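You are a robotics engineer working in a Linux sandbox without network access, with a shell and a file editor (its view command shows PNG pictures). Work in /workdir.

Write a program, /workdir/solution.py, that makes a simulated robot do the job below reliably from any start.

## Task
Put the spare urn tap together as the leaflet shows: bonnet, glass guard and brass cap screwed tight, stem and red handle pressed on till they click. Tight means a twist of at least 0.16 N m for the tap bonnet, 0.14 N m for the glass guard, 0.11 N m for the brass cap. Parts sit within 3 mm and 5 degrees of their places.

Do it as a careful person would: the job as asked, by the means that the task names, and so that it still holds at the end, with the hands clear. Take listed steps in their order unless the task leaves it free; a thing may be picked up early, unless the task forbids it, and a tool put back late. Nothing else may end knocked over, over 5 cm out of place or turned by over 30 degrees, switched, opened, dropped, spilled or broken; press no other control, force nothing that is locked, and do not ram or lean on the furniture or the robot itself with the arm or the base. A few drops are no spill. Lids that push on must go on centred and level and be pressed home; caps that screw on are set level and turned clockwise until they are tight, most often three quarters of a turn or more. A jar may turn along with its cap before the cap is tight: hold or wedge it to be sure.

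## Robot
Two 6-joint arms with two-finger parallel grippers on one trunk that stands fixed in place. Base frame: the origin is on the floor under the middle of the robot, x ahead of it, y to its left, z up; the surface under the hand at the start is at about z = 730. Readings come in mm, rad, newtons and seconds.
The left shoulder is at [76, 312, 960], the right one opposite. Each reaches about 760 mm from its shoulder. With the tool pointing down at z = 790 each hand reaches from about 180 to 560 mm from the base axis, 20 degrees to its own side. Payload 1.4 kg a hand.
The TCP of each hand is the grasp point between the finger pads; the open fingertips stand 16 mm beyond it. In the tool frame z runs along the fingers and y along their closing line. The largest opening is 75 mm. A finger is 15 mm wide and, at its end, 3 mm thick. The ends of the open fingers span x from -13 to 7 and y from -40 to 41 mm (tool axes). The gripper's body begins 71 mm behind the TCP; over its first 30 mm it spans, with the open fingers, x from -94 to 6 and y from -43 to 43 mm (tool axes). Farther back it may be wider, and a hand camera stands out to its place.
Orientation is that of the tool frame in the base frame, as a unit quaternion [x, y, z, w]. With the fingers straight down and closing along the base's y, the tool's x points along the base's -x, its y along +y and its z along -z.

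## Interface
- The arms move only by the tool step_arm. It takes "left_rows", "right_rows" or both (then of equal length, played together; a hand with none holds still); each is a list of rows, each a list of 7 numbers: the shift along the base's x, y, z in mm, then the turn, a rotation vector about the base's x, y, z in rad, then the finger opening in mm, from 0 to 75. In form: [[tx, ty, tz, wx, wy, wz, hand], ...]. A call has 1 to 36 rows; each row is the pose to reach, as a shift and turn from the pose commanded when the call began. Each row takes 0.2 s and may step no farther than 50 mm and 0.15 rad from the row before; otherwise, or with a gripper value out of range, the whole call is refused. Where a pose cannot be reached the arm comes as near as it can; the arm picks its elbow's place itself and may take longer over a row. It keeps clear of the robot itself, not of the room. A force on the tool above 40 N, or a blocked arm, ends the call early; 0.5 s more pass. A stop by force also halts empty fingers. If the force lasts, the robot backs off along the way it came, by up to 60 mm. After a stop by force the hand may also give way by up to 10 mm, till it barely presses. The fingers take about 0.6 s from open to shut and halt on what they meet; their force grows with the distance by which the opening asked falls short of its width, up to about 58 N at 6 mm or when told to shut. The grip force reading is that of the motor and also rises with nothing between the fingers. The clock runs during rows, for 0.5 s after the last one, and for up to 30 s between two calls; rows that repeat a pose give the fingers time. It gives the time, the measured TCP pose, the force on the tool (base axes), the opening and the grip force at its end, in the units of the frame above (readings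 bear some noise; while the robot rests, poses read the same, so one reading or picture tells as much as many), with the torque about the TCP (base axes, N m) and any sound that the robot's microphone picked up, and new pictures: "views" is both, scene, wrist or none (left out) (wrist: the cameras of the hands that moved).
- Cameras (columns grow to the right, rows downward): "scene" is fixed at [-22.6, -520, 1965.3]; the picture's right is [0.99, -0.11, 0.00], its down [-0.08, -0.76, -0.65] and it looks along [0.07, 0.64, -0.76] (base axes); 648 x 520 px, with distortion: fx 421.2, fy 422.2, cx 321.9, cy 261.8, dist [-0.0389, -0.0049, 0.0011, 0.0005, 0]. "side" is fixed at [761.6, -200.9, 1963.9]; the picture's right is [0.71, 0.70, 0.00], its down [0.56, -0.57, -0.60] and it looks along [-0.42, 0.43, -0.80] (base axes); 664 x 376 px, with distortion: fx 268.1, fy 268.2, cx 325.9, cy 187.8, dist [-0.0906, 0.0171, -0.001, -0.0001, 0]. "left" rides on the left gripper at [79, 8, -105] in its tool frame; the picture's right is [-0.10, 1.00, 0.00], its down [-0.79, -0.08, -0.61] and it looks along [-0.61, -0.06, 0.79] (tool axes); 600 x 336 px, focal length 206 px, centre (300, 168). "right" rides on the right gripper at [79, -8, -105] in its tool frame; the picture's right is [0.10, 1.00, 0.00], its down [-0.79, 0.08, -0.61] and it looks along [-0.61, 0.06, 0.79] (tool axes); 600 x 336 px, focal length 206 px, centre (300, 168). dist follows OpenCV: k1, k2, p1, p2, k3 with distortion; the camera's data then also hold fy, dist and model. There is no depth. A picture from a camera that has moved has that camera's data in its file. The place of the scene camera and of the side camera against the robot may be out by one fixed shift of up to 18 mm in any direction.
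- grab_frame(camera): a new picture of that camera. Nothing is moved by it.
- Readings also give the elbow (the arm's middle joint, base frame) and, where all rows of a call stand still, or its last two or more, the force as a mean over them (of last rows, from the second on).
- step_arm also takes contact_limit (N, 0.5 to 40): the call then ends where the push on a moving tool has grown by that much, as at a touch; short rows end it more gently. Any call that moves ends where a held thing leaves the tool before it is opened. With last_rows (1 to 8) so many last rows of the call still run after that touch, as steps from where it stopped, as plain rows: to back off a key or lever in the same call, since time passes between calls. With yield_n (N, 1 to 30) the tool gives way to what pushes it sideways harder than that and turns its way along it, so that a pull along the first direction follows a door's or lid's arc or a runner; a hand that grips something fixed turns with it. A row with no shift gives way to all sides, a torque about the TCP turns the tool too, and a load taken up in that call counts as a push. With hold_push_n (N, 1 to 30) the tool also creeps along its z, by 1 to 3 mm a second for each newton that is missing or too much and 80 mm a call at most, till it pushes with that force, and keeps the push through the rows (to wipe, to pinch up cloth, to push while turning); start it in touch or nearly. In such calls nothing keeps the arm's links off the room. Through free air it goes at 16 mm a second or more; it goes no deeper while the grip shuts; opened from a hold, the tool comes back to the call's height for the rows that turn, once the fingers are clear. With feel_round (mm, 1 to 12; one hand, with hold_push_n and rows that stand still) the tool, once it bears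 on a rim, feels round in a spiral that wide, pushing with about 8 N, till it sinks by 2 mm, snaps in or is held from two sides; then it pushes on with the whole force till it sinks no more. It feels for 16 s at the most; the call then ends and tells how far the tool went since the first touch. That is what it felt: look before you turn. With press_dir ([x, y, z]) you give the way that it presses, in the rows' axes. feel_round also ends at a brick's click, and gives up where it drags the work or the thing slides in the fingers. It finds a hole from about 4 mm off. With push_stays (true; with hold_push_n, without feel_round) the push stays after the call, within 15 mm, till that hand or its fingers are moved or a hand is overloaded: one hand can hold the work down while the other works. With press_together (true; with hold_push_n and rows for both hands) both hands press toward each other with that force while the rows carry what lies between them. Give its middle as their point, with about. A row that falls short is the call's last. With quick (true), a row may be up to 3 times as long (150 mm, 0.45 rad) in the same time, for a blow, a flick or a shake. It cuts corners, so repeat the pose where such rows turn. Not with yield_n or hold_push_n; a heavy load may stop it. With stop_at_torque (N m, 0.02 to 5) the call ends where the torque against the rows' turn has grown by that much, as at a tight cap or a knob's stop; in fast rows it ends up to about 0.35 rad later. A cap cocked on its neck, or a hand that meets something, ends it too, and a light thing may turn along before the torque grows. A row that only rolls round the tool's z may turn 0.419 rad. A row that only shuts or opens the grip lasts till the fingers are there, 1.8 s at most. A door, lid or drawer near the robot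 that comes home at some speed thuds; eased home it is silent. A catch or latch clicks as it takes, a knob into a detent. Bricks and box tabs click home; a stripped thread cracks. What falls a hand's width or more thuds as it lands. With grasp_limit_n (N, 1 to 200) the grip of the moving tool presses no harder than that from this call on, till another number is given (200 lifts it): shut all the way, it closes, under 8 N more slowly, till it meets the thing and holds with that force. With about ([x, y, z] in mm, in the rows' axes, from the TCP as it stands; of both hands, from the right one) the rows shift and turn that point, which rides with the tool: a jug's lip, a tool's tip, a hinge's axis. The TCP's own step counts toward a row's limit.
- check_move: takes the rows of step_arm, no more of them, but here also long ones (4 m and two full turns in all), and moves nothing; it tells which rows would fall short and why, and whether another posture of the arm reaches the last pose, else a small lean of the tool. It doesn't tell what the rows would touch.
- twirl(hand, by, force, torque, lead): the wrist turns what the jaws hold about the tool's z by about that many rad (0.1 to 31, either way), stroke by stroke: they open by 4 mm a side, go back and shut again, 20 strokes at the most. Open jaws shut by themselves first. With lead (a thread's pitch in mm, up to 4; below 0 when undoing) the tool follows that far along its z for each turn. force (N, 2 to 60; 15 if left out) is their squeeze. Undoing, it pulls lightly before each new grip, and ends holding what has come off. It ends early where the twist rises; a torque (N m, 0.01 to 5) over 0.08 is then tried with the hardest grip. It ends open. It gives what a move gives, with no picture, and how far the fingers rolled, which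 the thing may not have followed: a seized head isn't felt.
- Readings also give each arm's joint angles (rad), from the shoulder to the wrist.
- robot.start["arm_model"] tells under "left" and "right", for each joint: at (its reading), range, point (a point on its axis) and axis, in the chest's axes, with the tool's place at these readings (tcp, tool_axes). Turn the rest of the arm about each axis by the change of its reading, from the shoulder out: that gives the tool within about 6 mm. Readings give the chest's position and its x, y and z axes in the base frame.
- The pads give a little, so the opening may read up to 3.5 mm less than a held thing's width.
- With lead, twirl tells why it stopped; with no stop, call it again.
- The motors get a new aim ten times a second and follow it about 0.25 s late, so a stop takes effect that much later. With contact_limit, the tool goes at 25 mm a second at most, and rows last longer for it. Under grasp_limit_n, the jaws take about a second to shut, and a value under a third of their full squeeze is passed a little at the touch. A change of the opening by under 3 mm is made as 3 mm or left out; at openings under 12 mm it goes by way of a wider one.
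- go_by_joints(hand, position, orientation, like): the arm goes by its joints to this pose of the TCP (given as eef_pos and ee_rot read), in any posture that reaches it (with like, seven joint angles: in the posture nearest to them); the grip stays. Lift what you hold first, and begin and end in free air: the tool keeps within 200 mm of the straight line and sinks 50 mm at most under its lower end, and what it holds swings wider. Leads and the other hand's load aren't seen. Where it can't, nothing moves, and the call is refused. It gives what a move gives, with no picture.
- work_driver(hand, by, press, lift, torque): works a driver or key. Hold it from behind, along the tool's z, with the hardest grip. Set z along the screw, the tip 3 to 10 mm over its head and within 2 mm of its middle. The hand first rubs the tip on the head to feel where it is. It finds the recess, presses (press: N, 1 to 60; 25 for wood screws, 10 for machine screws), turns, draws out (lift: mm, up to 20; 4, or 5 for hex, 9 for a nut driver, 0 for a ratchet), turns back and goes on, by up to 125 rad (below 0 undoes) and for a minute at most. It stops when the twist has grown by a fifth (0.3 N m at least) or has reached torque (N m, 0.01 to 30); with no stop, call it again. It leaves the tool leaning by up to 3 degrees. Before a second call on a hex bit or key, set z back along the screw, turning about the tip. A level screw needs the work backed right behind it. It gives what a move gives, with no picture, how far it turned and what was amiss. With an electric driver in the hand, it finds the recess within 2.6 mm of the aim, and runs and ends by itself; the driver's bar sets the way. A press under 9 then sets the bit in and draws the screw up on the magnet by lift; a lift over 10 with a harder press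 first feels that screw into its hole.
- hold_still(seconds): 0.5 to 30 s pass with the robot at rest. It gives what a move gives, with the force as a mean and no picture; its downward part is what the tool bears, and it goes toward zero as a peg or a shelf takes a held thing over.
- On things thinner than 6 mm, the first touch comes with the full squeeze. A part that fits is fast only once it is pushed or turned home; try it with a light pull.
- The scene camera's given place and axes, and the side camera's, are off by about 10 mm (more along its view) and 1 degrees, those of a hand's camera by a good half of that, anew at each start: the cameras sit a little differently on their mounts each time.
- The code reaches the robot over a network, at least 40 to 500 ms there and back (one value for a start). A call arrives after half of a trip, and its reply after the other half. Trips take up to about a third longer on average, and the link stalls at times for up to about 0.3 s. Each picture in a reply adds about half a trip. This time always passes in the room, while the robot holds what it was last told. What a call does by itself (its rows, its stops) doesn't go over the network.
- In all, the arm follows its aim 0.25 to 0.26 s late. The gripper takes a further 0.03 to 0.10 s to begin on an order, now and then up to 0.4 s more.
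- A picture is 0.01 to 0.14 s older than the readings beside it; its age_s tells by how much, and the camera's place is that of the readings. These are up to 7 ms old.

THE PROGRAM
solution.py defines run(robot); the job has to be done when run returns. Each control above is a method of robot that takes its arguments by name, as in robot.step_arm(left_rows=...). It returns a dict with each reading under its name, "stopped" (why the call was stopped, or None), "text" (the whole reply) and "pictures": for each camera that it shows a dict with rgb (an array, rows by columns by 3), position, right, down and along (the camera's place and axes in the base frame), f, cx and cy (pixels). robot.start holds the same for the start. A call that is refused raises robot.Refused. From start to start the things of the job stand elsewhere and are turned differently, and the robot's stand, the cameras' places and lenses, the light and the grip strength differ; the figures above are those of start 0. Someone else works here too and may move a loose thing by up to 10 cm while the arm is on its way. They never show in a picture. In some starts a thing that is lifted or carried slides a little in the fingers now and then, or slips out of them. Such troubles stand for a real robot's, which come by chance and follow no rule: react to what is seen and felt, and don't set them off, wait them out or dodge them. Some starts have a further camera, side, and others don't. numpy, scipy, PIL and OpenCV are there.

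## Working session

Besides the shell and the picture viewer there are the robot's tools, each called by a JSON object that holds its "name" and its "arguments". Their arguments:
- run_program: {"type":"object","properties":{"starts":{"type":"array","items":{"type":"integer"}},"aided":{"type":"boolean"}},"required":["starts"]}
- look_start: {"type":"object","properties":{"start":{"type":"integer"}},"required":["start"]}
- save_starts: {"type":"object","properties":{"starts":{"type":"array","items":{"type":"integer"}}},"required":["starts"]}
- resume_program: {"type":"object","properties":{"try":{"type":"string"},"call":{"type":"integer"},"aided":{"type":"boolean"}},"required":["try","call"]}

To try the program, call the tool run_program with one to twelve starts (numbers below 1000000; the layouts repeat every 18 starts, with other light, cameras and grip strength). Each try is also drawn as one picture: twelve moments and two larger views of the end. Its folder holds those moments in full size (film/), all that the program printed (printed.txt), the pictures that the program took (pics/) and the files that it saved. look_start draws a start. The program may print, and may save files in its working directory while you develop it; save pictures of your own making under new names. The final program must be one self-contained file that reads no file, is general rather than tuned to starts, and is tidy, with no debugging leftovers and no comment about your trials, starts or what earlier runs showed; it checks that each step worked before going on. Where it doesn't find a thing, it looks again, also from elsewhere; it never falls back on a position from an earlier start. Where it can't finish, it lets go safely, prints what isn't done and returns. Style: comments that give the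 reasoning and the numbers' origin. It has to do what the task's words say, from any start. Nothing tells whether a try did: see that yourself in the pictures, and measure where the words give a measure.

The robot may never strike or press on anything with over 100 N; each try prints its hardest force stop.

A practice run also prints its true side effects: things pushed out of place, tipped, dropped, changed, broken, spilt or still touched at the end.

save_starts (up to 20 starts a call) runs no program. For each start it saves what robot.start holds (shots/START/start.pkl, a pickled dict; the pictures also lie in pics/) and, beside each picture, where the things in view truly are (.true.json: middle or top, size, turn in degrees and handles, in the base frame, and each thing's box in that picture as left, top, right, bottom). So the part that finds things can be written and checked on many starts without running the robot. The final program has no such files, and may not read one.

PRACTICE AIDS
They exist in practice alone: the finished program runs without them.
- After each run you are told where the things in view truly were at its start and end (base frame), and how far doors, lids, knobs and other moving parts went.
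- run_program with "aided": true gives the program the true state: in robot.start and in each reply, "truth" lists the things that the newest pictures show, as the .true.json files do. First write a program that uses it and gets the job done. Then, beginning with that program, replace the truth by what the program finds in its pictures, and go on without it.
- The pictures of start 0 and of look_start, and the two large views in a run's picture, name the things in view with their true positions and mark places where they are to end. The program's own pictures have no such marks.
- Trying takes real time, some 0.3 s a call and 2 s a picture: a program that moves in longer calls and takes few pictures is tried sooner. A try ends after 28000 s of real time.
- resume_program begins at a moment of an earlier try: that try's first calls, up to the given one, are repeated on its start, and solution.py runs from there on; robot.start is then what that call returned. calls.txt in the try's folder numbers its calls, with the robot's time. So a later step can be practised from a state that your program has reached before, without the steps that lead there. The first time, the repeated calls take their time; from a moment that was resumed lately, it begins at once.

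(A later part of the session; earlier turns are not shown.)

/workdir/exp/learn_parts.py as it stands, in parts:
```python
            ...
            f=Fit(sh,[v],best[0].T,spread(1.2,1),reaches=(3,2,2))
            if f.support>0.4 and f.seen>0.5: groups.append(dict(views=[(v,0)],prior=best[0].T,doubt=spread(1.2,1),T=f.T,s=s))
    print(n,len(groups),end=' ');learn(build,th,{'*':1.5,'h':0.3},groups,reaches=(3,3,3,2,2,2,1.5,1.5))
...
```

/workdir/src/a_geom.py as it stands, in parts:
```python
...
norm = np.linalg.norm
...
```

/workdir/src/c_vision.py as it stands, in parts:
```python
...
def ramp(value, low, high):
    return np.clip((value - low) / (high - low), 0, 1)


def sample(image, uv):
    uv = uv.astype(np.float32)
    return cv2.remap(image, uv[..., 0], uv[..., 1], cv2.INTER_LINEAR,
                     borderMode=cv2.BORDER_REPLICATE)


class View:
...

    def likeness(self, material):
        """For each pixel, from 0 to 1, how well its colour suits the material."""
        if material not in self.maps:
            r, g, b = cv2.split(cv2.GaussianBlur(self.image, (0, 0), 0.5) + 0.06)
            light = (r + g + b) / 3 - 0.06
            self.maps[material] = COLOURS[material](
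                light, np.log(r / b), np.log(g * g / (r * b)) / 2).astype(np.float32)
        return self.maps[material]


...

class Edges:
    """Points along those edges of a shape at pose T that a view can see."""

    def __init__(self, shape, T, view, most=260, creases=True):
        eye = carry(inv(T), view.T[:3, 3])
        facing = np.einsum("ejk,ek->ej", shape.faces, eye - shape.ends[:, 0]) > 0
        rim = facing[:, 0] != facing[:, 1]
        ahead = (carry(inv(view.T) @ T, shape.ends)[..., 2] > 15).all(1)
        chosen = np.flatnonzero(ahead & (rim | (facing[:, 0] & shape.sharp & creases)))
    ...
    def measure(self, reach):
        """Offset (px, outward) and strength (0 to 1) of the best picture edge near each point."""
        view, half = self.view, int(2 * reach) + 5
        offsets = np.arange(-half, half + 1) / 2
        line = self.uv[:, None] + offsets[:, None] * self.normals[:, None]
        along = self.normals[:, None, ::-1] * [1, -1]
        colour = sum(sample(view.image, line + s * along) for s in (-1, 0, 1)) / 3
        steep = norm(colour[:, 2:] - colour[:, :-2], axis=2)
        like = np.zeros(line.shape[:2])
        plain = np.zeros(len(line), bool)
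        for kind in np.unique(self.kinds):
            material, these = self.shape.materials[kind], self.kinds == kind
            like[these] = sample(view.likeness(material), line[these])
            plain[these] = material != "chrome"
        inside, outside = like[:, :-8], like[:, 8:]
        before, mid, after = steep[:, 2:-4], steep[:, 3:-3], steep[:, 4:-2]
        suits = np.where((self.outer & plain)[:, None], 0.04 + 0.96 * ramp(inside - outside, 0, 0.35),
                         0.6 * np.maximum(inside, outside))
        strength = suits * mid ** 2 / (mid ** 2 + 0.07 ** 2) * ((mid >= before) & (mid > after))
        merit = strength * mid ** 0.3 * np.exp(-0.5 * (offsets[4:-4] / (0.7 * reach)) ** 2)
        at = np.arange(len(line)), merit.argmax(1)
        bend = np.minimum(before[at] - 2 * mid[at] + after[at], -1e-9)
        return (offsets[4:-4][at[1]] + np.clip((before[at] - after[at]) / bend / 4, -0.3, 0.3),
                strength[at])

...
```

View /tmp/a.png

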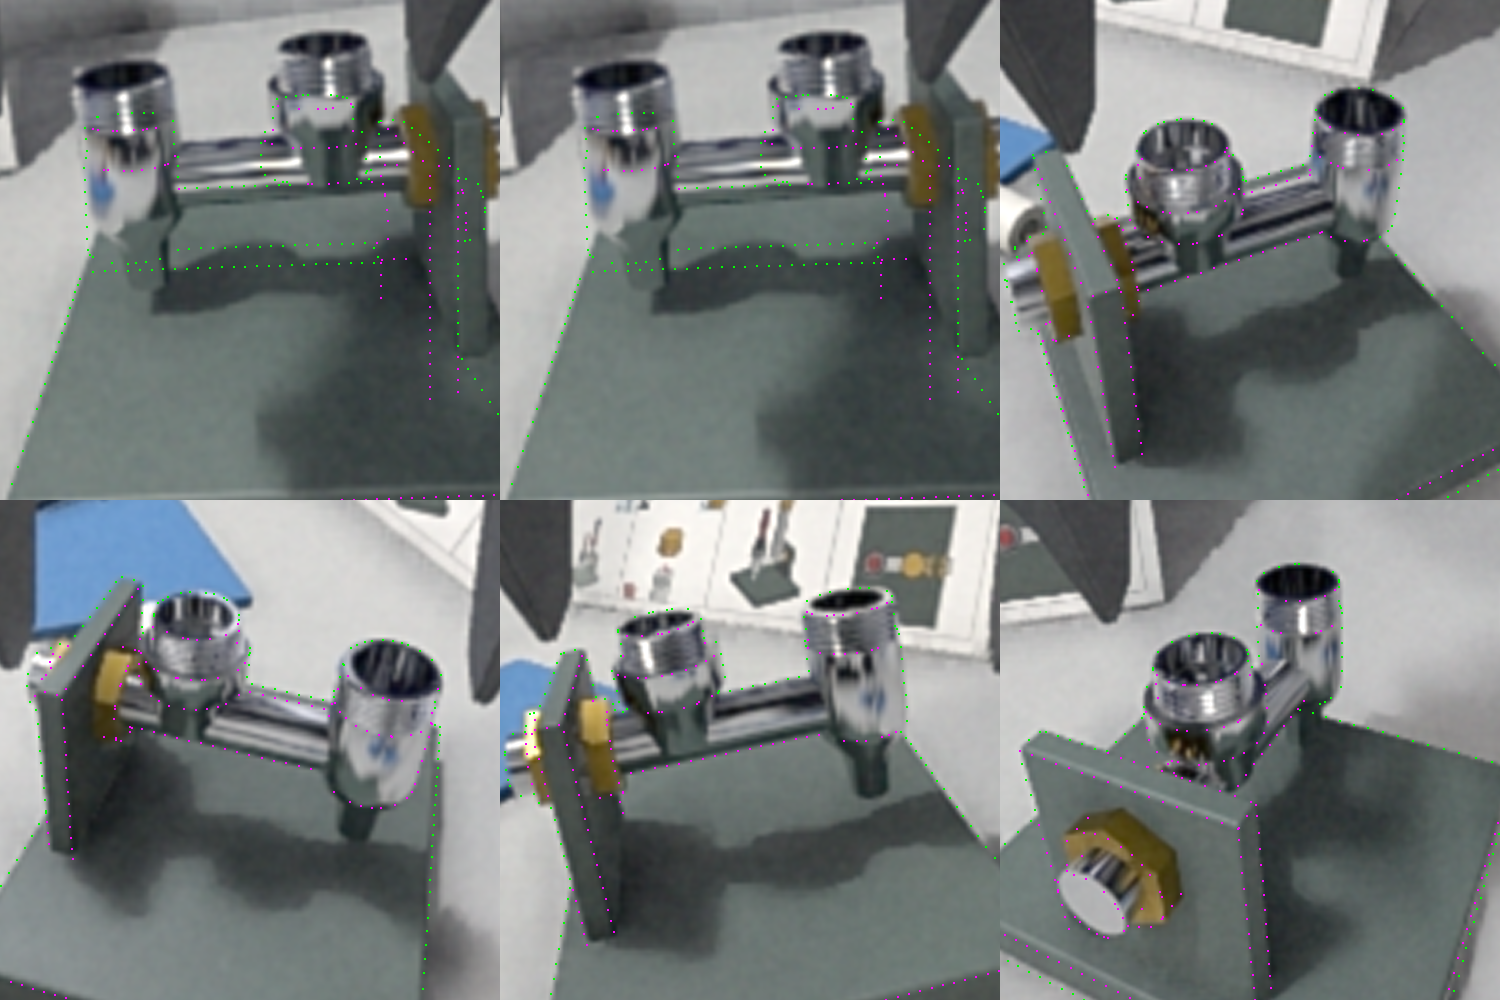

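```bash
cd /workdir; export OMP_NUM_THREADS=1; python3 - <<'E'
s=open('/workdir/src/c_vision.py').read()
a=s.index('    def likeness(');b=s.index('class Edges')
s=s[:a]+'''    @cached_property
    def tones(self):
        """Per pixel: brightness (the lit table is 1), warmth log(r/b) and greenness."""
        r, g, b = cv2.split(cv2.GaussianBlur(self.image, (0, 0), 0.5) + 0.06)
        return (r + g + b) / 3 - 0.06, np.log(r / b), np.log(g * g / (r * b)) / 2

    @cached_property
    def lift(self):
        """How much brighter than its wider surroundings each pixel is, as a share."""
        light = self.tones[0]
        around = cv2.medianBlur(np.clip(light * 150, 0, 255).astype(np.uint8), 61) / np.float32(150)
        return (light - around) / (around + 0.1)

    @cached_property
    def gradient(self):
        """The steepest colour change at each pixel, per pixel, as its two components."""
        dx, dy = (cv2.Sobel(self.image, cv2.CV_32F, 1 - k, k, scale=1 / 8) for k in (0, 1))
        xx, yy, xy = (dx * dx).sum(2), (dy * dy).sum(2), (dx * dy).sum(2)
        way = np.arctan2(2 * xy, xx - yy) / 2
        return np.dstack([np.cos(way), np.sin(way)]) * np.sqrt(xx + yy)[..., None]

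    def likeness(self, material):
        """For each pixel, from 0 to 1, how well its colour suits the material."""
        if material not in self.maps:
            self.maps[material] = self.rate(material, *self.tones).astype(np.float32)
        return self.maps[material]

    def rate(self, material, light, warm, green):
        """The limits lie between the tones of each material and those of table and boards."""
        neutral = ramp(-abs(warm), -0.6, -0.3)
        if material == "blue":
            return ramp(-warm, 0.3, 0.6)
        if material == "green":
            return (ramp(-light, -1.0, -0.8) * ramp(-abs(warm), -0.4, -0.25)
                    * ramp(green, 0.018, 0.06))
        if material == "finger":
            return ramp(-light, -0.7, -0.25) * neutral
        if material == "black":
            return ramp(-light, -0.6, -0.2) * neutral * ramp(-green, -0.07, -0.02)
        if material == "white":
            return ramp(self.lift, 0.02, 0.25) * ramp(light, 0.4, 0.6) * ramp(-abs(warm), -0.4, -0.15)
        if material == "brass":
            return ramp(warm, 0.15, 0.7) * ramp(green, 0.0, 0.1)
        if material == "red":
            return ramp(warm, 0.1, 0.6) * ramp(-green, 0.02, 0.12)
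        if material == "orange":
            return ramp(warm, 0.1, 0.7) * ramp(-green, -0.02, 0.04)
        if material == "glass":
            return (ramp(light, 0.45, 0.7) * ramp(green, 0.025, 0.07) * ramp(warm, -0.7, -0.4)
                    * ramp(-warm, -0.15, 0))
        # Chrome has no colour of its own: it is what is neither blue nor even like the table.
        uneven = cv2.dilate(np.maximum(abs(self.lift), 4 * norm(self.gradient, axis=2)), None)
        return neutral * ramp(-abs(green), -0.12, -0.06) * (
            0.3 + 0.7 * ramp(cv2.erode(uneven, None, iterations=2), 0.06, 0.25))


'''+s[b:]
a=s.index('        plain = np.zeros');b=s.index('        strength = suits')
s=s[:a]+'''        least = np.zeros((len(line), 1))
        for kind in np.unique(self.kinds):
            material, these = self.shape.materials[kind], self.kinds == kind
            like[these] = sample(view.likeness(material), line[these])
            least[these] = 0.5 if material == "chrome" else 0.25 if material == "white" else 0.04
        inside, outside = like[:, :-8], like[:, 8:]
        before, mid, after = steep[:, 2:-4], steep[:, 3:-3], steep[:, 4:-2]
        suits = np.where(self.outer[:, None], least + (1 - least) * ramp(inside - outside, 0, 0.35),
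                         0.6 * np.maximum(inside, outside))
'''+s[b:]
open('/workdir/src/c_vision.py','w').write(s)
E
sed -i '1i from functools import cached_property\n' src/a_geom.py
sed -i 's/f.support>0.4 and/f.support>0.3 and/' exp/learn_parts.py; rm /tmp/a.png; python3 exp/learn_parts.py
```

```text
silicone seat 15 h=13.99(0.09) r0=5.81(0.32) z1=-9.66(0.17) r=10.37(0.04) sup [0.33 0.39 0.74 0.85]
tap stem 11 h=28.46(0.13) r0=3.75(0.05) r=3.80(0.04) rc=7.82(0.08) z0=-10.89(0.17) z1=-9.17(0.25) sup [0.47 0.47 0.62 0.85]
tap spring 11 h=7.47(0.08) r=6.75(0.04) sup [0.45 0.55 0.64 0.72]
tap bonnet 11 h=20.21(0.15) r=17.52(0.06) z0=-0.44(0.25) z1=5.31(1.23) r1=13.38(0.88) r2=12.63(0.14) z3=17.46(0.21) r3=11.81(0.07) r4=9.14(0.31) sup [0.43 0.44 0.66 0.9 ]
red tap handle 14 h=27.92(0.09) r=7.83(0.04) z0=-10.55(0.15) z1=-10.42(0.19) x=8.43(0.04) y=6.24(0.08) sup [0.53 0.57 0.7  0.79]
rubber bush 13 h=6.84(0.09) r=9.92(0.04) r0=9.47(0.08) sup [0.62 0.68 0.81 0.88]
sight glass tube 10 h=44.99(0.27) r=6.47(0.04) z0=-25.63(0.64) sup [0.31 0.35 0.42 0.51]
glass guard 10 h=48.46(0.12) r0=15.47(0.08) z0=-34.56(0.39) z1=-31.05(0.41) r=12.52(0.04) z2=38.13(0.18) r2=12.07(0.16) sup [0.32 0.34 0.56 0.63]
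brass cap 10 h=8.10(0.07) r=15.58(0.07) z1=4.54(0.53) r1=14.46(0.06) sup [0.44 0.47 0.54 0.77]
```

View /tmp/a.png

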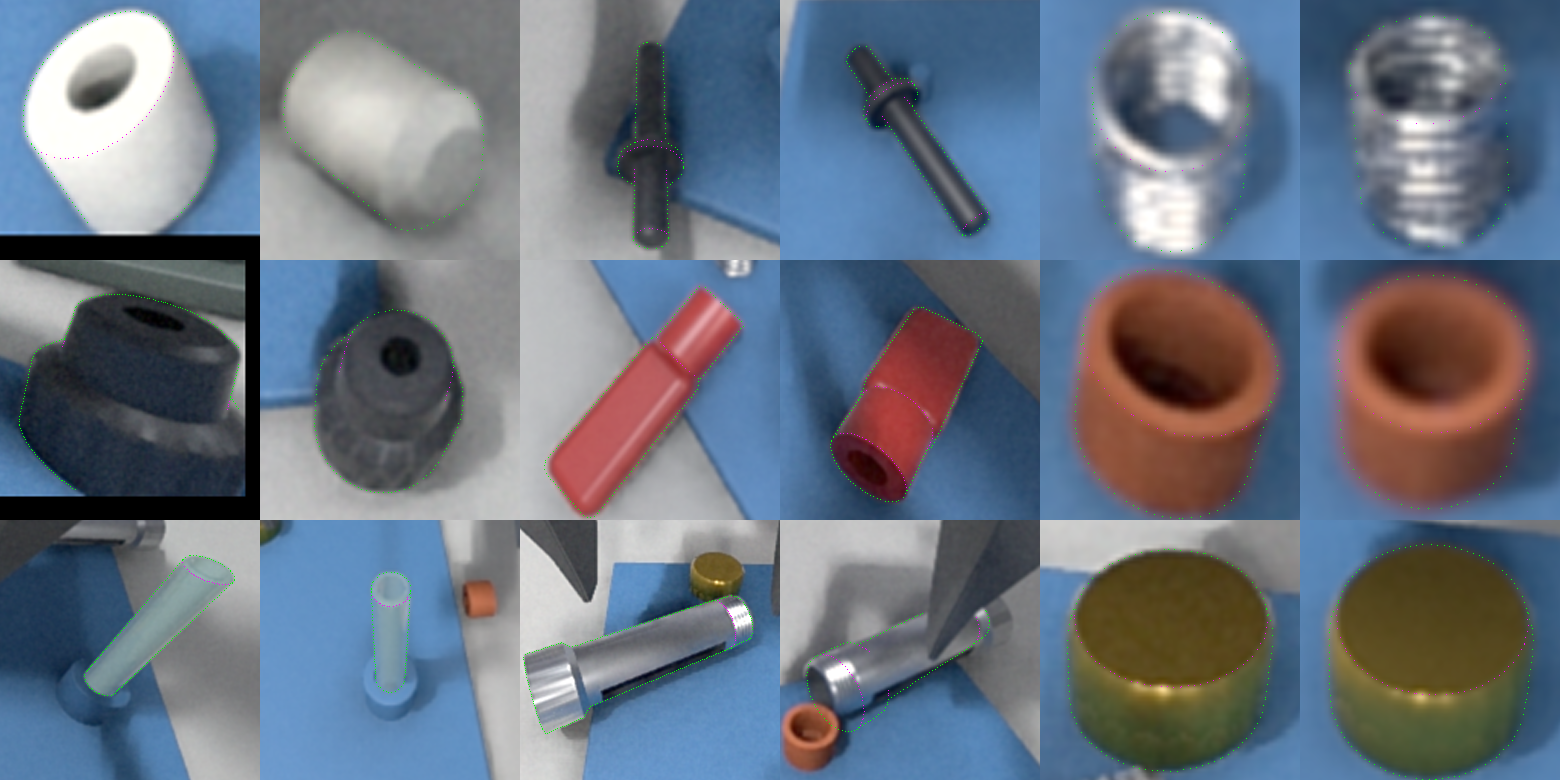

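```bash
cd /workdir; ls; ls src exp cal runs
```

```text
cal
dev.py
exp
mont.py
pics
runs
shots
solution.py
src
start0
tools.py
cal:
cams.pkl
mounts.pkl
obs.pkl
stand.pkl

exp:
cams_all.py
e1.py
e2.py
errmodel.py
learn_board.py
learn_fingers.py
learn_parts.py
learn_stand.py
lib0.py

runs:
002_start0
003_start0
003_start13
003_start2
003_start4
003_start7
003_start9

src:
a_geom.py
b_shapes.py
c_vision.py
d_kinematics.py
```

```bash
cd /workdir; cat src/a_geom.py src/b_shapes.py
```

```text
from functools import cached_property

import cv2
import numpy as np
from scipy.spatial import ConvexHull
from scipy.spatial.transform import Rotation

# ----------------------------------------------------------------------------------------------
# Geometry. Lengths are in mm. A pose is a 4x4 matrix; a twist is a shift and a rotation vector
# in base axes, about the origin of the pose that it moves.
# ----------------------------------------------------------------------------------------------
DEG = np.pi / 180
X, Y, Z = np.eye(3)
norm = np.linalg.norm


def unit(v):
    return v / max(norm(v), 1e-12)


def turn(vector):
    return cv2.Rodrigues(np.asarray(vector, float))[0]


def turn_of(matrix):
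    return Rotation.from_matrix(matrix[:3, :3]).as_rotvec()


def angle(a, b):
    return np.arctan2(norm(np.cross(a, b)), np.dot(a, b))


def wrap(a, period=2 * np.pi):
    return (a + period / 2) % period - period / 2


def heading(v):
    return np.arctan2(v[1], v[0])


def swing(a, b):
    """The shortest rotation that takes direction a to direction b."""
    axis = np.cross(a, b)
    if norm(axis) < 1e-9:
        axis = np.cross(a, X if abs(a[0]) < 0.9 else Y)
    return turn(unit(axis) * angle(a, b))


def pose(place=(0, 0, 0), axes=np.eye(3)):
    T = np.eye(4)
    T[:3, :3], T[:3, 3] = axes, place
    return T


def inv(T):
    return pose(-T[:3, :3].T @ T[:3, 3], T[:3, :3].T)


def carry(T, points):
    return np.asarray(points, float) @ T[:3, :3].T + T[:3, 3]


def moved(T, twist):
    return pose(T[:3, 3] + twist[:3], turn(twist[3:]) @ T[:3, :3])


def shifted(T, shift):
    return pose(T[:3, 3] + shift, T[:3, :3])


def turned_about(T, point, rotation):
    return pose(point + rotation @ (T[:3, 3] - point), rotation @ T[:3, :3])


def twist_to(A, B):
    """The twist that takes pose A to pose B."""
    return np.r_[B[:3, 3] - A[:3, 3], turn_of(B[:3, :3] @ A[:3, :3].T)]


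def lever(offset):
    """Restates a twist about a point that lies at offset from its present one."""
    M = np.eye(6)
    M[:3, 3:] = np.cross(np.eye(3), offset).T
    return M


def spread(shift, rotation, axes=np.eye(3)):
    """Six twists, as columns: one standard deviation (mm, degrees) along and about the axes."""
    return np.kron(np.eye(2), axes) * np.r_[np.ones(3) * shift, np.ones(3) * rotation * DEG]


def box(xs, ys, zs):
    return np.array([(x, y, z) for x in xs for y in ys for z in zs], float)


def lathe(profile, at=(0, 0), sides=28):
    """Corners of a convex turned solid, from (height, radius) pairs."""
    a = np.arange(sides) * 2 * np.pi / sides
    grow = 2 / (1 + np.cos(np.pi / sides))  # the polygon straddles the circle
    return np.vstack([np.c_[at[0] + r * grow * np.cos(a), at[1] + r * grow * np.sin(a), 0 * a + z]
                      for z, r in profile])


class Shape:
    """A thing's form as a union of convex solids, each given as (material, corners).

    mouths are the rims of holes, as (x, y, z, radius, +1 or -1 for facing up or down)."""

    def __init__(self, solids, mouths=()):
        self.solids = solids
        self.materials = sorted({material for material, _ in solids})
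        self.corners = np.vstack([corners for _, corners in solids])
        self.radius = norm(self.corners, axis=1).max()
        planes, ends, faces, kinds, owners = [], [], [], [], []
        for number, (material, corners) in enumerate(solids):
            hull = ConvexHull(corners)
            planes.append(np.unique(hull.equations.round(5), axis=0))
            for k in range(3):
                first, second = hull.equations[:, :3], hull.equations[hull.neighbors[:, k], :3]
                real = (hull.neighbors[:, k] > np.arange(len(first))) & (
                    (first * second).sum(1) < 1 - 1e-7)
                ends.append(corners[np.delete(hull.simplices, k, axis=1)[real]])
                faces.append(np.stack([first[real], second[real]], 1))
                kinds += [self.materials.index(material)] * real.sum()
                owners += [number] * real.sum()
        self.planes = np.vstack(planes).astype(np.float32)
        self.first_plane = np.cumsum([0] + [len(p) for p in planes[:-1]])
        faces = np.vstack(faces)
        sharp = (faces[:, 0] * faces[:, 1]).sum(1) < np.cos(55 * DEG)
        for x, y, z, radius, facing in mouths:
            ring = lathe([(z, radius)], (x, y))
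            ends.append(np.stack([ring, np.roll(ring, 1, 0)], 1))
            faces = np.vstack([faces, np.tile(facing * Z, (len(ring), 2, 1))])
            sharp = np.r_[sharp, np.ones(len(ring), bool)]
            kinds += kinds[-1:] * len(ring)
            owners += [owners[-1] + 1] * len(ring)
        self.ends, self.faces, self.sharp = np.vstack(ends), faces, sharp
        self.kinds, self.owners = np.array(kinds), np.array(owners)

    def first_hit(self, eye, points):
        """How far along the way from the eye to each point the shape is met (1: at the point)."""
        gap = -(self.planes[:, :3] @ eye.astype(np.float32) + self.planes[:, 3])
        rate = self.planes[:, :3] @ (points - eye).astype(np.float32).T
        reach = gap[:, None] / np.where(rate == 0, np.float32(1e-9), rate)
        enter = np.maximum.reduceat(np.where(rate < 0, reach, 0), self.first_plane)
        leave = np.minimum.reduceat(np.where(rate < 0, np.inf, reach), self.first_plane)
        return np.where(enter < leave, enter, np.inf).min(0)

    def distance(self, points):
        """A lower bound of each point's distance from the shape; negative inside it."""
        height = self.planes[:, :3] @ points.astype(np.float32).T + self.planes[:, 3:]
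        return np.maximum.reduceat(height, self.first_plane).min(0)
# ----------------------------------------------------------------------------------------------
# The shapes of the gripper and of the things of the job, measured in hand camera pictures
# ----------------------------------------------------------------------------------------------
TABLE = 730.0

# Sections of a finger, tip first: z, front x, back x, and the y beyond half the opening of its
# front inner, front outer and back edge.
FINGER = [(16, 4.4, -5.9, 0.1, 2.7, 0.1), (11, 4.6, -11.4, 0.3, 3.6, 0.0),
          (-11.2, 5.3, -30.6, 0.9, 7.0, 0.8), (-22, 5.6, -40.2, 2.0, 11.1, 1.5),
          (-40, 6.2, -55.6, 4.0, 18.0, 2.4), (-53.6, 6.7, -78, 5.5, 23.0, 3.8),
          (-62.3, 6.9, -92, 6.0, 23.1, 6.0)]


def finger_solids(opening):
    solids = []
    for side in (1, -1):
        sections = [np.array([(x, side * (opening / 2 + y), z) for x, y in
                              ((front, inner), (front, outer), (back, rear), (back, rear + 1.2))])
                    for z, front, back, inner, outer, rear in FINGER]
        solids += [("finger", np.vstack(pair)) for pair in zip(sections, sections[1:])]
    carriage = box((-10, 6.5), (opening / 2 - 34.5, opening / 2 + 22), (-69.3, -63.6))
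    return solids + [("finger", carriage)]


PALM = ("finger", box((-94, 10), (-62, 62), (-101, -69)))


def gripper(opening):
    return Shape(finger_solids(opening) + [PALM])


def along_y(corners, height):
    return corners[:, [0, 2, 1]] + height * Z


# The stand's origin is on the table under the middle of its plate; its wall is toward +y.
TAP_NECK = np.array([0, -34.9, 85.7])
GLASS_NECK = np.array([0, 19.2, 89.8])
STAND = Shape([
    ("green", box((-69.8, 69.8), (-60.7, 60.7), (0.2, 12.7))),
    ("green", box((-29.4, 29.4), (45.6, 52.6), (12, 77))),
    ("brass", along_y(lathe([(38.2, 13.5), (60, 13.5)], sides=16), 55.7)),
    ("chrome", along_y(lathe([(-35, 8.7), (67.1, 8.7)], sides=16), 55.7)),
    ("chrome", lathe([(47.7, 13.6), (74.4, 13.6)], TAP_NECK)),
    ("chrome", lathe([(73, 12.7), (85.6, 12.7)], TAP_NECK)),
    ("chrome", lathe([(69.4, 15.2), (79.4, 15.2)], GLASS_NECK)),
    ("chrome", lathe([(78, 11.4), (89.7, 11.4)], GLASS_NECK))])
BOARD_TOP = 8.0
BOARD = Shape([("blue", box((-99.8, 99.8), (-79.8, 79.8), (0.2, BOARD_TOP - 0.2)))])
```

```bash
cd /workdir; cat src/c_vision.py src/d_kinematics.py
```

```text
# ----------------------------------------------------------------------------------------------
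# Pictures, and the fitting of known shapes to the edges in them
# ----------------------------------------------------------------------------------------------
def ramp(value, low, high):
    return np.clip((value - low) / (high - low), 0, 1)


def sample(image, uv):
    uv = uv.astype(np.float32)
    return cv2.remap(image, uv[..., 0], uv[..., 1], cv2.INTER_LINEAR,
                     borderMode=cv2.BORDER_REPLICATE)


class View:
    """One picture of a hand's camera, with the pose that it was taken from."""

    def __init__(self, picture, T):
        self.T, self.f = T, picture["f"]
        self.centre = np.array([picture["cx"], picture["cy"]]) - 0.5
        rgb = np.asarray(picture["rgb"], np.float32)
        self.size = np.array(rgb.shape[1::-1])
        self.image = cv2.GaussianBlur(rgb, (0, 0), 0.6) / self.grey_of(rgb)
        self.screens = []  # (shape, pose) of what may hide things in this picture
        self.maps = {}

    @staticmethod
    def grey_of(rgb):
        """The colour of the grey table, which shows this camera's cast and brightness."""
        pixels = cv2.blur(rgb, (5, 5))[2::4, 2::4].reshape(-1, 3) + 1
        pixels = pixels[pixels.max(1) < 1.45 * pixels.min(1)]
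        light = pixels.sum(1)
        bright = pixels[light >= np.percentile(light, 60)]
        return np.median(bright, 0).astype(np.float32)

    def project(self, points):
        local = (points - self.T[:3, 3]) @ self.T[:3, :3]
        return self.centre + self.f * local[..., :2] / np.maximum(local[..., 2:], 1)

    def ray(self, uv):
        flat = (np.asarray(uv, float) - self.centre) / self.f
        return np.concatenate([flat, np.ones_like(flat[..., :1])], -1) @ self.T[:3, :3].T

    def on_level(self, uv, z):
        ray = self.ray(uv)
        return self.T[:3, 3] + ray * (z - self.T[2, 3]) / np.minimum(ray[..., 2:], -1e-3)

    def within(self, uv, margin):
        return ((uv >= margin) & (uv <= self.size - 1 - margin)).all(-1)

    @cached_property
    def tones(self):
        """Per pixel: brightness (the lit table is 1), warmth log(r/b) and greenness."""
        r, g, b = cv2.split(cv2.GaussianBlur(self.image, (0, 0), 0.5) + 0.06)
        return (r + g + b) / 3 - 0.06, np.log(r / b), np.log(g * g / (r * b)) / 2

    @cached_property
    def lift(self):
        """How much brighter than its wider surroundings each pixel is, as a share."""
        light = self.tones[0]
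        around = cv2.medianBlur(np.clip(light * 150, 0, 255).astype(np.uint8), 61) / np.float32(150)
        return (light - around) / (around + 0.1)

    @cached_property
    def gradient(self):
        """The steepest colour change at each pixel, per pixel, as its two components."""
        dx, dy = (cv2.Sobel(self.image, cv2.CV_32F, 1 - k, k, scale=1 / 8) for k in (0, 1))
        xx, yy, xy = (dx * dx).sum(2), (dy * dy).sum(2), (dx * dy).sum(2)
        way = np.arctan2(2 * xy, xx - yy) / 2
        return np.dstack([np.cos(way), np.sin(way)]) * np.sqrt(xx + yy)[..., None]

    def likeness(self, material):
        """For each pixel, from 0 to 1, how well its colour suits the material."""
        if material not in self.maps:
            self.maps[material] = self.rate(material, *self.tones).astype(np.float32)
        return self.maps[material]

    def rate(self, material, light, warm, green):
        """The limits lie between the tones of each material and those of table and boards."""
        neutral = ramp(-abs(warm), -0.6, -0.3)
        if material == "blue":
            return ramp(-warm, 0.3, 0.6)
        if material == "green":
            return (ramp(-light, -1.0, -0.8) * ramp(-abs(warm), -0.4, -0.25)
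                    * ramp(green, 0.018, 0.06))
        if material == "finger":
            return ramp(-light, -0.7, -0.25) * neutral
        if material == "black":
            return ramp(-light, -0.6, -0.2) * neutral * ramp(-green, -0.07, -0.02)
        if material == "white":
            return ramp(self.lift, 0.02, 0.25) * ramp(light, 0.4, 0.6) * ramp(-abs(warm), -0.4, -0.15)
        if material == "brass":
            return ramp(warm, 0.15, 0.7) * ramp(green, 0.0, 0.1)
        if material == "red":
            return ramp(warm, 0.1, 0.6) * ramp(-green, 0.02, 0.12)
        if material == "orange":
            return ramp(warm, 0.1, 0.7) * ramp(-green, -0.02, 0.04)
        if material == "glass":
            return (ramp(light, 0.45, 0.7) * ramp(green, 0.025, 0.07) * ramp(warm, -0.7, -0.4)
                    * ramp(-warm, -0.15, 0))
        # Chrome has no colour of its own: it is what is neither blue nor even like the table.
        uneven = cv2.dilate(np.maximum(abs(self.lift), 4 * norm(self.gradient, axis=2)), None)
        return neutral * ramp(-abs(green), -0.12, -0.06) * (
            0.3 + 0.7 * ramp(cv2.erode(uneven, None, iterations=2), 0.06, 0.25))


class Edges:
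    """Points along those edges of a shape at pose T that a view can see."""

    def __init__(self, shape, T, view, most=260, creases=True):
        eye = carry(inv(T), view.T[:3, 3])
        facing = np.einsum("ejk,ek->ej", shape.faces, eye - shape.ends[:, 0]) > 0
        rim = facing[:, 0] != facing[:, 1]
        ahead = (carry(inv(view.T) @ T, shape.ends)[..., 2] > 15).all(1)
        chosen = np.flatnonzero(ahead & (rim | (facing[:, 0] & shape.sharp & creases)))
        ends = view.project(carry(T, shape.ends[chosen]))
        run = ends[:, 1] - ends[:, 0]
        length = norm(run, axis=1) + 1e-9
        total = np.cumsum(length)
        self.step = max(1.5, length.sum() / most)
        marks = np.arange(self.step / 2, length.sum() - 1e-6, self.step)
        k = np.searchsorted(total, marks)
        edge = chosen[k]
        back = ((total[k] - marks) / length[k])[:, None]
        points = shape.ends[edge, 1] * (1 - back) + shape.ends[edge, 0] * back
        out = np.cross(shape.ends[edge, 1] - shape.ends[edge, 0], points - eye)
        out *= (np.sign((out * shape.faces[edge].sum(1)).sum(1) + 1e-9)
                / (norm(out, axis=1) + 1e-9))[:, None]
        hit = shape.first_hit(eye, points + 0.3 * out)
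        depth = norm(points - eye, axis=1)
        outer = np.isinf(hit)
        # Where two solids merely abut, their end faces give no edge in the picture.
        buried = shape.distance(points + 0.2 * shape.faces[edge, 0] - 0.1 * shape.faces[edge, 1]
                                ) < 0
        buried |= shape.distance(points + 0.2 * shape.faces[edge, 1] - 0.1 * shape.faces[edge, 0]
                                 ) < 0
        keep = ((1 - hit) * depth < 1.5) & ~buried & (outer | creases)
        self.outline = (keep & outer).sum() * self.step
        world, out = carry(T, points), out @ T[:3, :3].T
        uv = view.project(world)
        keep &= view.within(uv, 3)
        for screen, place in view.screens:
            if screen is not shape and keep.any():
                back = inv(place)
                for side in (-2.5, 2.5):  # pixels: an edge needs a little room on both sides
                    beside = world[keep] + out[keep] * (side * depth[keep, None] / view.f)
                    keep[keep] = screen.first_hit(carry(back, view.T[:3, 3]),
                                                  carry(back, beside)) > 1
        self.points, self.uv, self.outer = world[keep], uv[keep], outer[keep]
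        self.kinds, self.owners = shape.kinds[edge[keep]], shape.owners[edge[keep]]
        normal = out[keep] @ view.T[:3, :2]
        self.normals = normal / (norm(normal, axis=1, keepdims=True) + 1e-9)
        self.shape, self.view = shape, view

    def measure(self, reach):
        """Offset (px, outward) and strength (0 to 1) of the best picture edge near each point."""
        view, half = self.view, int(2 * reach) + 5
        offsets = np.arange(-half, half + 1) / 2
        line = self.uv[:, None] + offsets[:, None] * self.normals[:, None]
        along = self.normals[:, None, ::-1] * [1, -1]
        colour = sum(sample(view.image, line + s * along) for s in (-1, 0, 1)) / 3
        steep = norm(colour[:, 2:] - colour[:, :-2], axis=2)
        like = np.zeros(line.shape[:2])
        least = np.zeros((len(line), 1))
        for kind in np.unique(self.kinds):
            material, these = self.shape.materials[kind], self.kinds == kind
            like[these] = sample(view.likeness(material), line[these])
            least[these] = 0.5 if material == "chrome" else 0.25 if material == "white" else 0.04
        inside, outside = like[:, :-8], like[:, 8:]
        before, mid, after = steep[:, 2:-4], steep[:, 3:-3], steep[:, 4:-2]
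        suits = np.where(self.outer[:, None], least + (1 - least) * ramp(inside - outside, 0, 0.35),
                         0.6 * np.maximum(inside, outside))
        strength = suits * mid ** 2 / (mid ** 2 + 0.07 ** 2) * ((mid >= before) & (mid > after))
        merit = strength * mid ** 0.3 * np.exp(-0.5 * (offsets[4:-4] / (0.7 * reach)) ** 2)
        at = np.arange(len(line)), merit.argmax(1)
        bend = np.minimum(before[at] - 2 * mid[at] + after[at], -1e-9)
        return (offsets[4:-4][at[1]] + np.clip((before[at] - after[at]) / bend / 4, -0.3, 0.3),
                strength[at])

    def slopes(self, origin):
        """How each point's offset changes with a twist of the shape about origin."""
        view = self.view
        local = (self.points - view.T[:3, 3]) @ view.T[:3, :3]
        rate = np.c_[self.normals, -(self.normals * local[:, :2]).sum(1) / local[:, 2]]
        rate = (rate * view.f / local[:, 2:]) @ view.T[:3, :3].T
        return np.c_[rate, np.cross(self.points - origin, rate)]


class Fit:
    """The pose of a shape that best explains the edges in some views.

    prior and doubt (columns of twists) say where it is expected. reaches are the distances in
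    pixels over which edges are sought, round by round. The results are T; support, the share
    of the visible outline that lies on picture edges; seen, the visible share of the outline;
    and information, the inverse covariance that the pictures alone give."""

    def __init__(self, shape, views, prior, doubt, start=None, reaches=(5, 3, 2, 1.5, 1.5),
                 most=260):
        self.T = prior if start is None else start
        self.support, self.seen, self.information = 0.0, 0.0, np.zeros((6, 6))
        stiffness = np.linalg.inv(doubt @ doubt.T + np.diag([1e-4] * 3 + [1e-8] * 3))
        for reach in reaches:
            H, g, found, visible, whole = np.zeros((6, 6)), np.zeros(6), 0.0, 1e-9, 1e-9
            for view in views:
                edges = Edges(shape, self.T, view, most, creases=reach <= 3)
                whole += edges.outline
                if len(edges.uv) < 6:
                    continue
                offset, strength = edges.measure(reach)
                J = edges.slopes(self.T[:3, 3])
                # Edge errors are about 0.4 px and hang together over some 6 px of outline.
                weight = strength * min(1, edges.step / 6) / 0.4 ** 2
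                weight /= (1 + (offset / (0.6 * reach)) ** 2) ** 2
                H += J.T @ (J * weight[:, None])
                g += J.T @ (weight * offset)
                found += (strength * np.exp(-0.5 * offset ** 2))[edges.outer].sum() * edges.step
                visible += edges.outer.sum() * edges.step
            trust = min(1, (2 / reach) ** 2)
            step = np.linalg.solve(trust * H + stiffness,
                                   trust * g + stiffness @ twist_to(self.T, prior))
            self.T = moved(self.T, step)
            self.support, self.seen = found / visible, visible / whole
            self.information, self.pull = H, g - H @ step
# ----------------------------------------------------------------------------------------------
# Kinematics. The numbers are those of robot.start["arm_model"], with the joints counted about
# +z, +y, +y, +y, +z and +x of the arm stretched out ahead.
# ----------------------------------------------------------------------------------------------
UPPER_ARM, FOREARM = np.array([0, 0, 264.0]), np.array([245.0, 0, 60])
SHOULDER_OUT, WRIST_LINK, WRIST_TO_TCP = 20.0, 74.0, np.array([44, 0, 166.25])
TOOL_AT_REST = np.array([[0, 0, 1.0], [0, 1, 0], [-1, 0, 0]])
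JOINT_LOW = np.array([-2.5, -1.53, 0.03, -1.535, -1.535, -2.059])
JOINT_HIGH = np.array([2.5, 2.059, 3.05, 1.535, 1.535, 2.059])


class Chain:
    def __init__(self, base):
        self.base = base

    def forward(self, q):
        """The tool's pose, and a point on and the direction of each joint's axis."""
        links = (SHOULDER_OUT * X, UPPER_ARM, FOREARM, WRIST_LINK * X, 0 * X, 0 * X)
        R, p, points, axes = np.eye(3), self.base, [], []
        for value, axis, link in zip(q - [0, 0, np.pi / 2, 0, 0, 0], (Z, Y, Y, Y, Z, X), links):
            points.append(p)
            axes.append(R @ axis)
            R = R @ turn(value * axis)
            p = p + R @ link
        R = R @ TOOL_AT_REST
        return pose(p + R @ WRIST_TO_TCP, R), np.array(points), np.array(axes)

    def solve(self, T):
        """Joint angles for one tool pose or a stack of them; NaN where it is out of reach."""
        wrist = T[..., :3, 3] - T[..., :3, :3] @ WRIST_TO_TCP - self.base
        swivel = np.arctan2(wrist[..., 1], wrist[..., 0])
        c, s = np.cos(swivel)[..., None], np.sin(swivel)[..., None]
        R = T[..., :3, :3] @ TOOL_AT_REST.T
        out, side, up = c * R[..., 0, :] + s * R[..., 1, :], c * R[..., 1, :] - s * R[..., 0, :], \
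            R[..., 2, :]
        pitch = np.arctan2(-up[..., 0], out[..., 0])
        yaw, roll = np.arcsin(np.clip(side[..., 0], -1, 1)), np.arctan2(-side[..., 2], side[..., 1])
        r = np.hypot(wrist[..., 0], wrist[..., 1]) - SHOULDER_OUT - WRIST_LINK * np.cos(pitch)
        z = wrist[..., 2] + WRIST_LINK * np.sin(pitch)
        a, b = norm(UPPER_ARM), norm(FOREARM)
        cosine = (r * r + z * z - a * a - b * b) / (2 * a * b)
        bend = np.arccos(np.where(abs(cosine) < 1, cosine, np.nan))
        shoulder = np.arctan2(r, z) - np.arctan2(b * np.sin(bend), a + b * np.cos(bend))
        elbow = bend + np.arctan2(FOREARM[2], FOREARM[0])
        return np.stack([swivel, shoulder, elbow, pitch - shoulder - elbow + np.pi / 2, yaw, roll],
                        -1)

    @staticmethod
    def room(q):
        """The least angle left to a joint's end, or to an elbow too straight to steer by."""
        low = np.maximum(JOINT_LOW, [-9, -9, 0.55, -9, -1.3, -9])
        high = np.minimum(JOINT_HIGH, [9, 9, 2.8, 9, 1.3, 9])
        return np.nan_to_num(np.minimum(q - low, high - q).min(-1), nan=-1.0)

    def error_twists(self, q):
        """The ways in which the true tool may be off its reading, as columns of twists."""
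        T, points, axes = self.forward(q)
        tcp = T[:3, 3]
        joints = np.c_[np.cross(axes, tcp - points), axes].T
        weight_at = points[4] + 50 * T[:3, 2]
        load = (np.cross(weight_at - points, -Z) * axes).sum(1) / [1, 400, 400, 100, 100, 100]
        plain = joints * DEG
        if not hasattr(self,'ref'):
            T0,p0,a0=self.forward(self.solve(pose(self.base+[400,0,-130],np.diag([-1.,1,-1]))));self.ref=np.c_[np.cross(a0,T0[:3,3]-p0),0*a0].T*DEG
        return np.c_[plain, plain-self.ref, (plain * load)[:, 1:5], (plain*np.tanh(load*10))[:,3:5],spread(1, 1, T[:3, :3]),
                     lever(tcp - self.base) @ spread(1, 1), plain * np.sin(q), plain * np.cos(q)]
```

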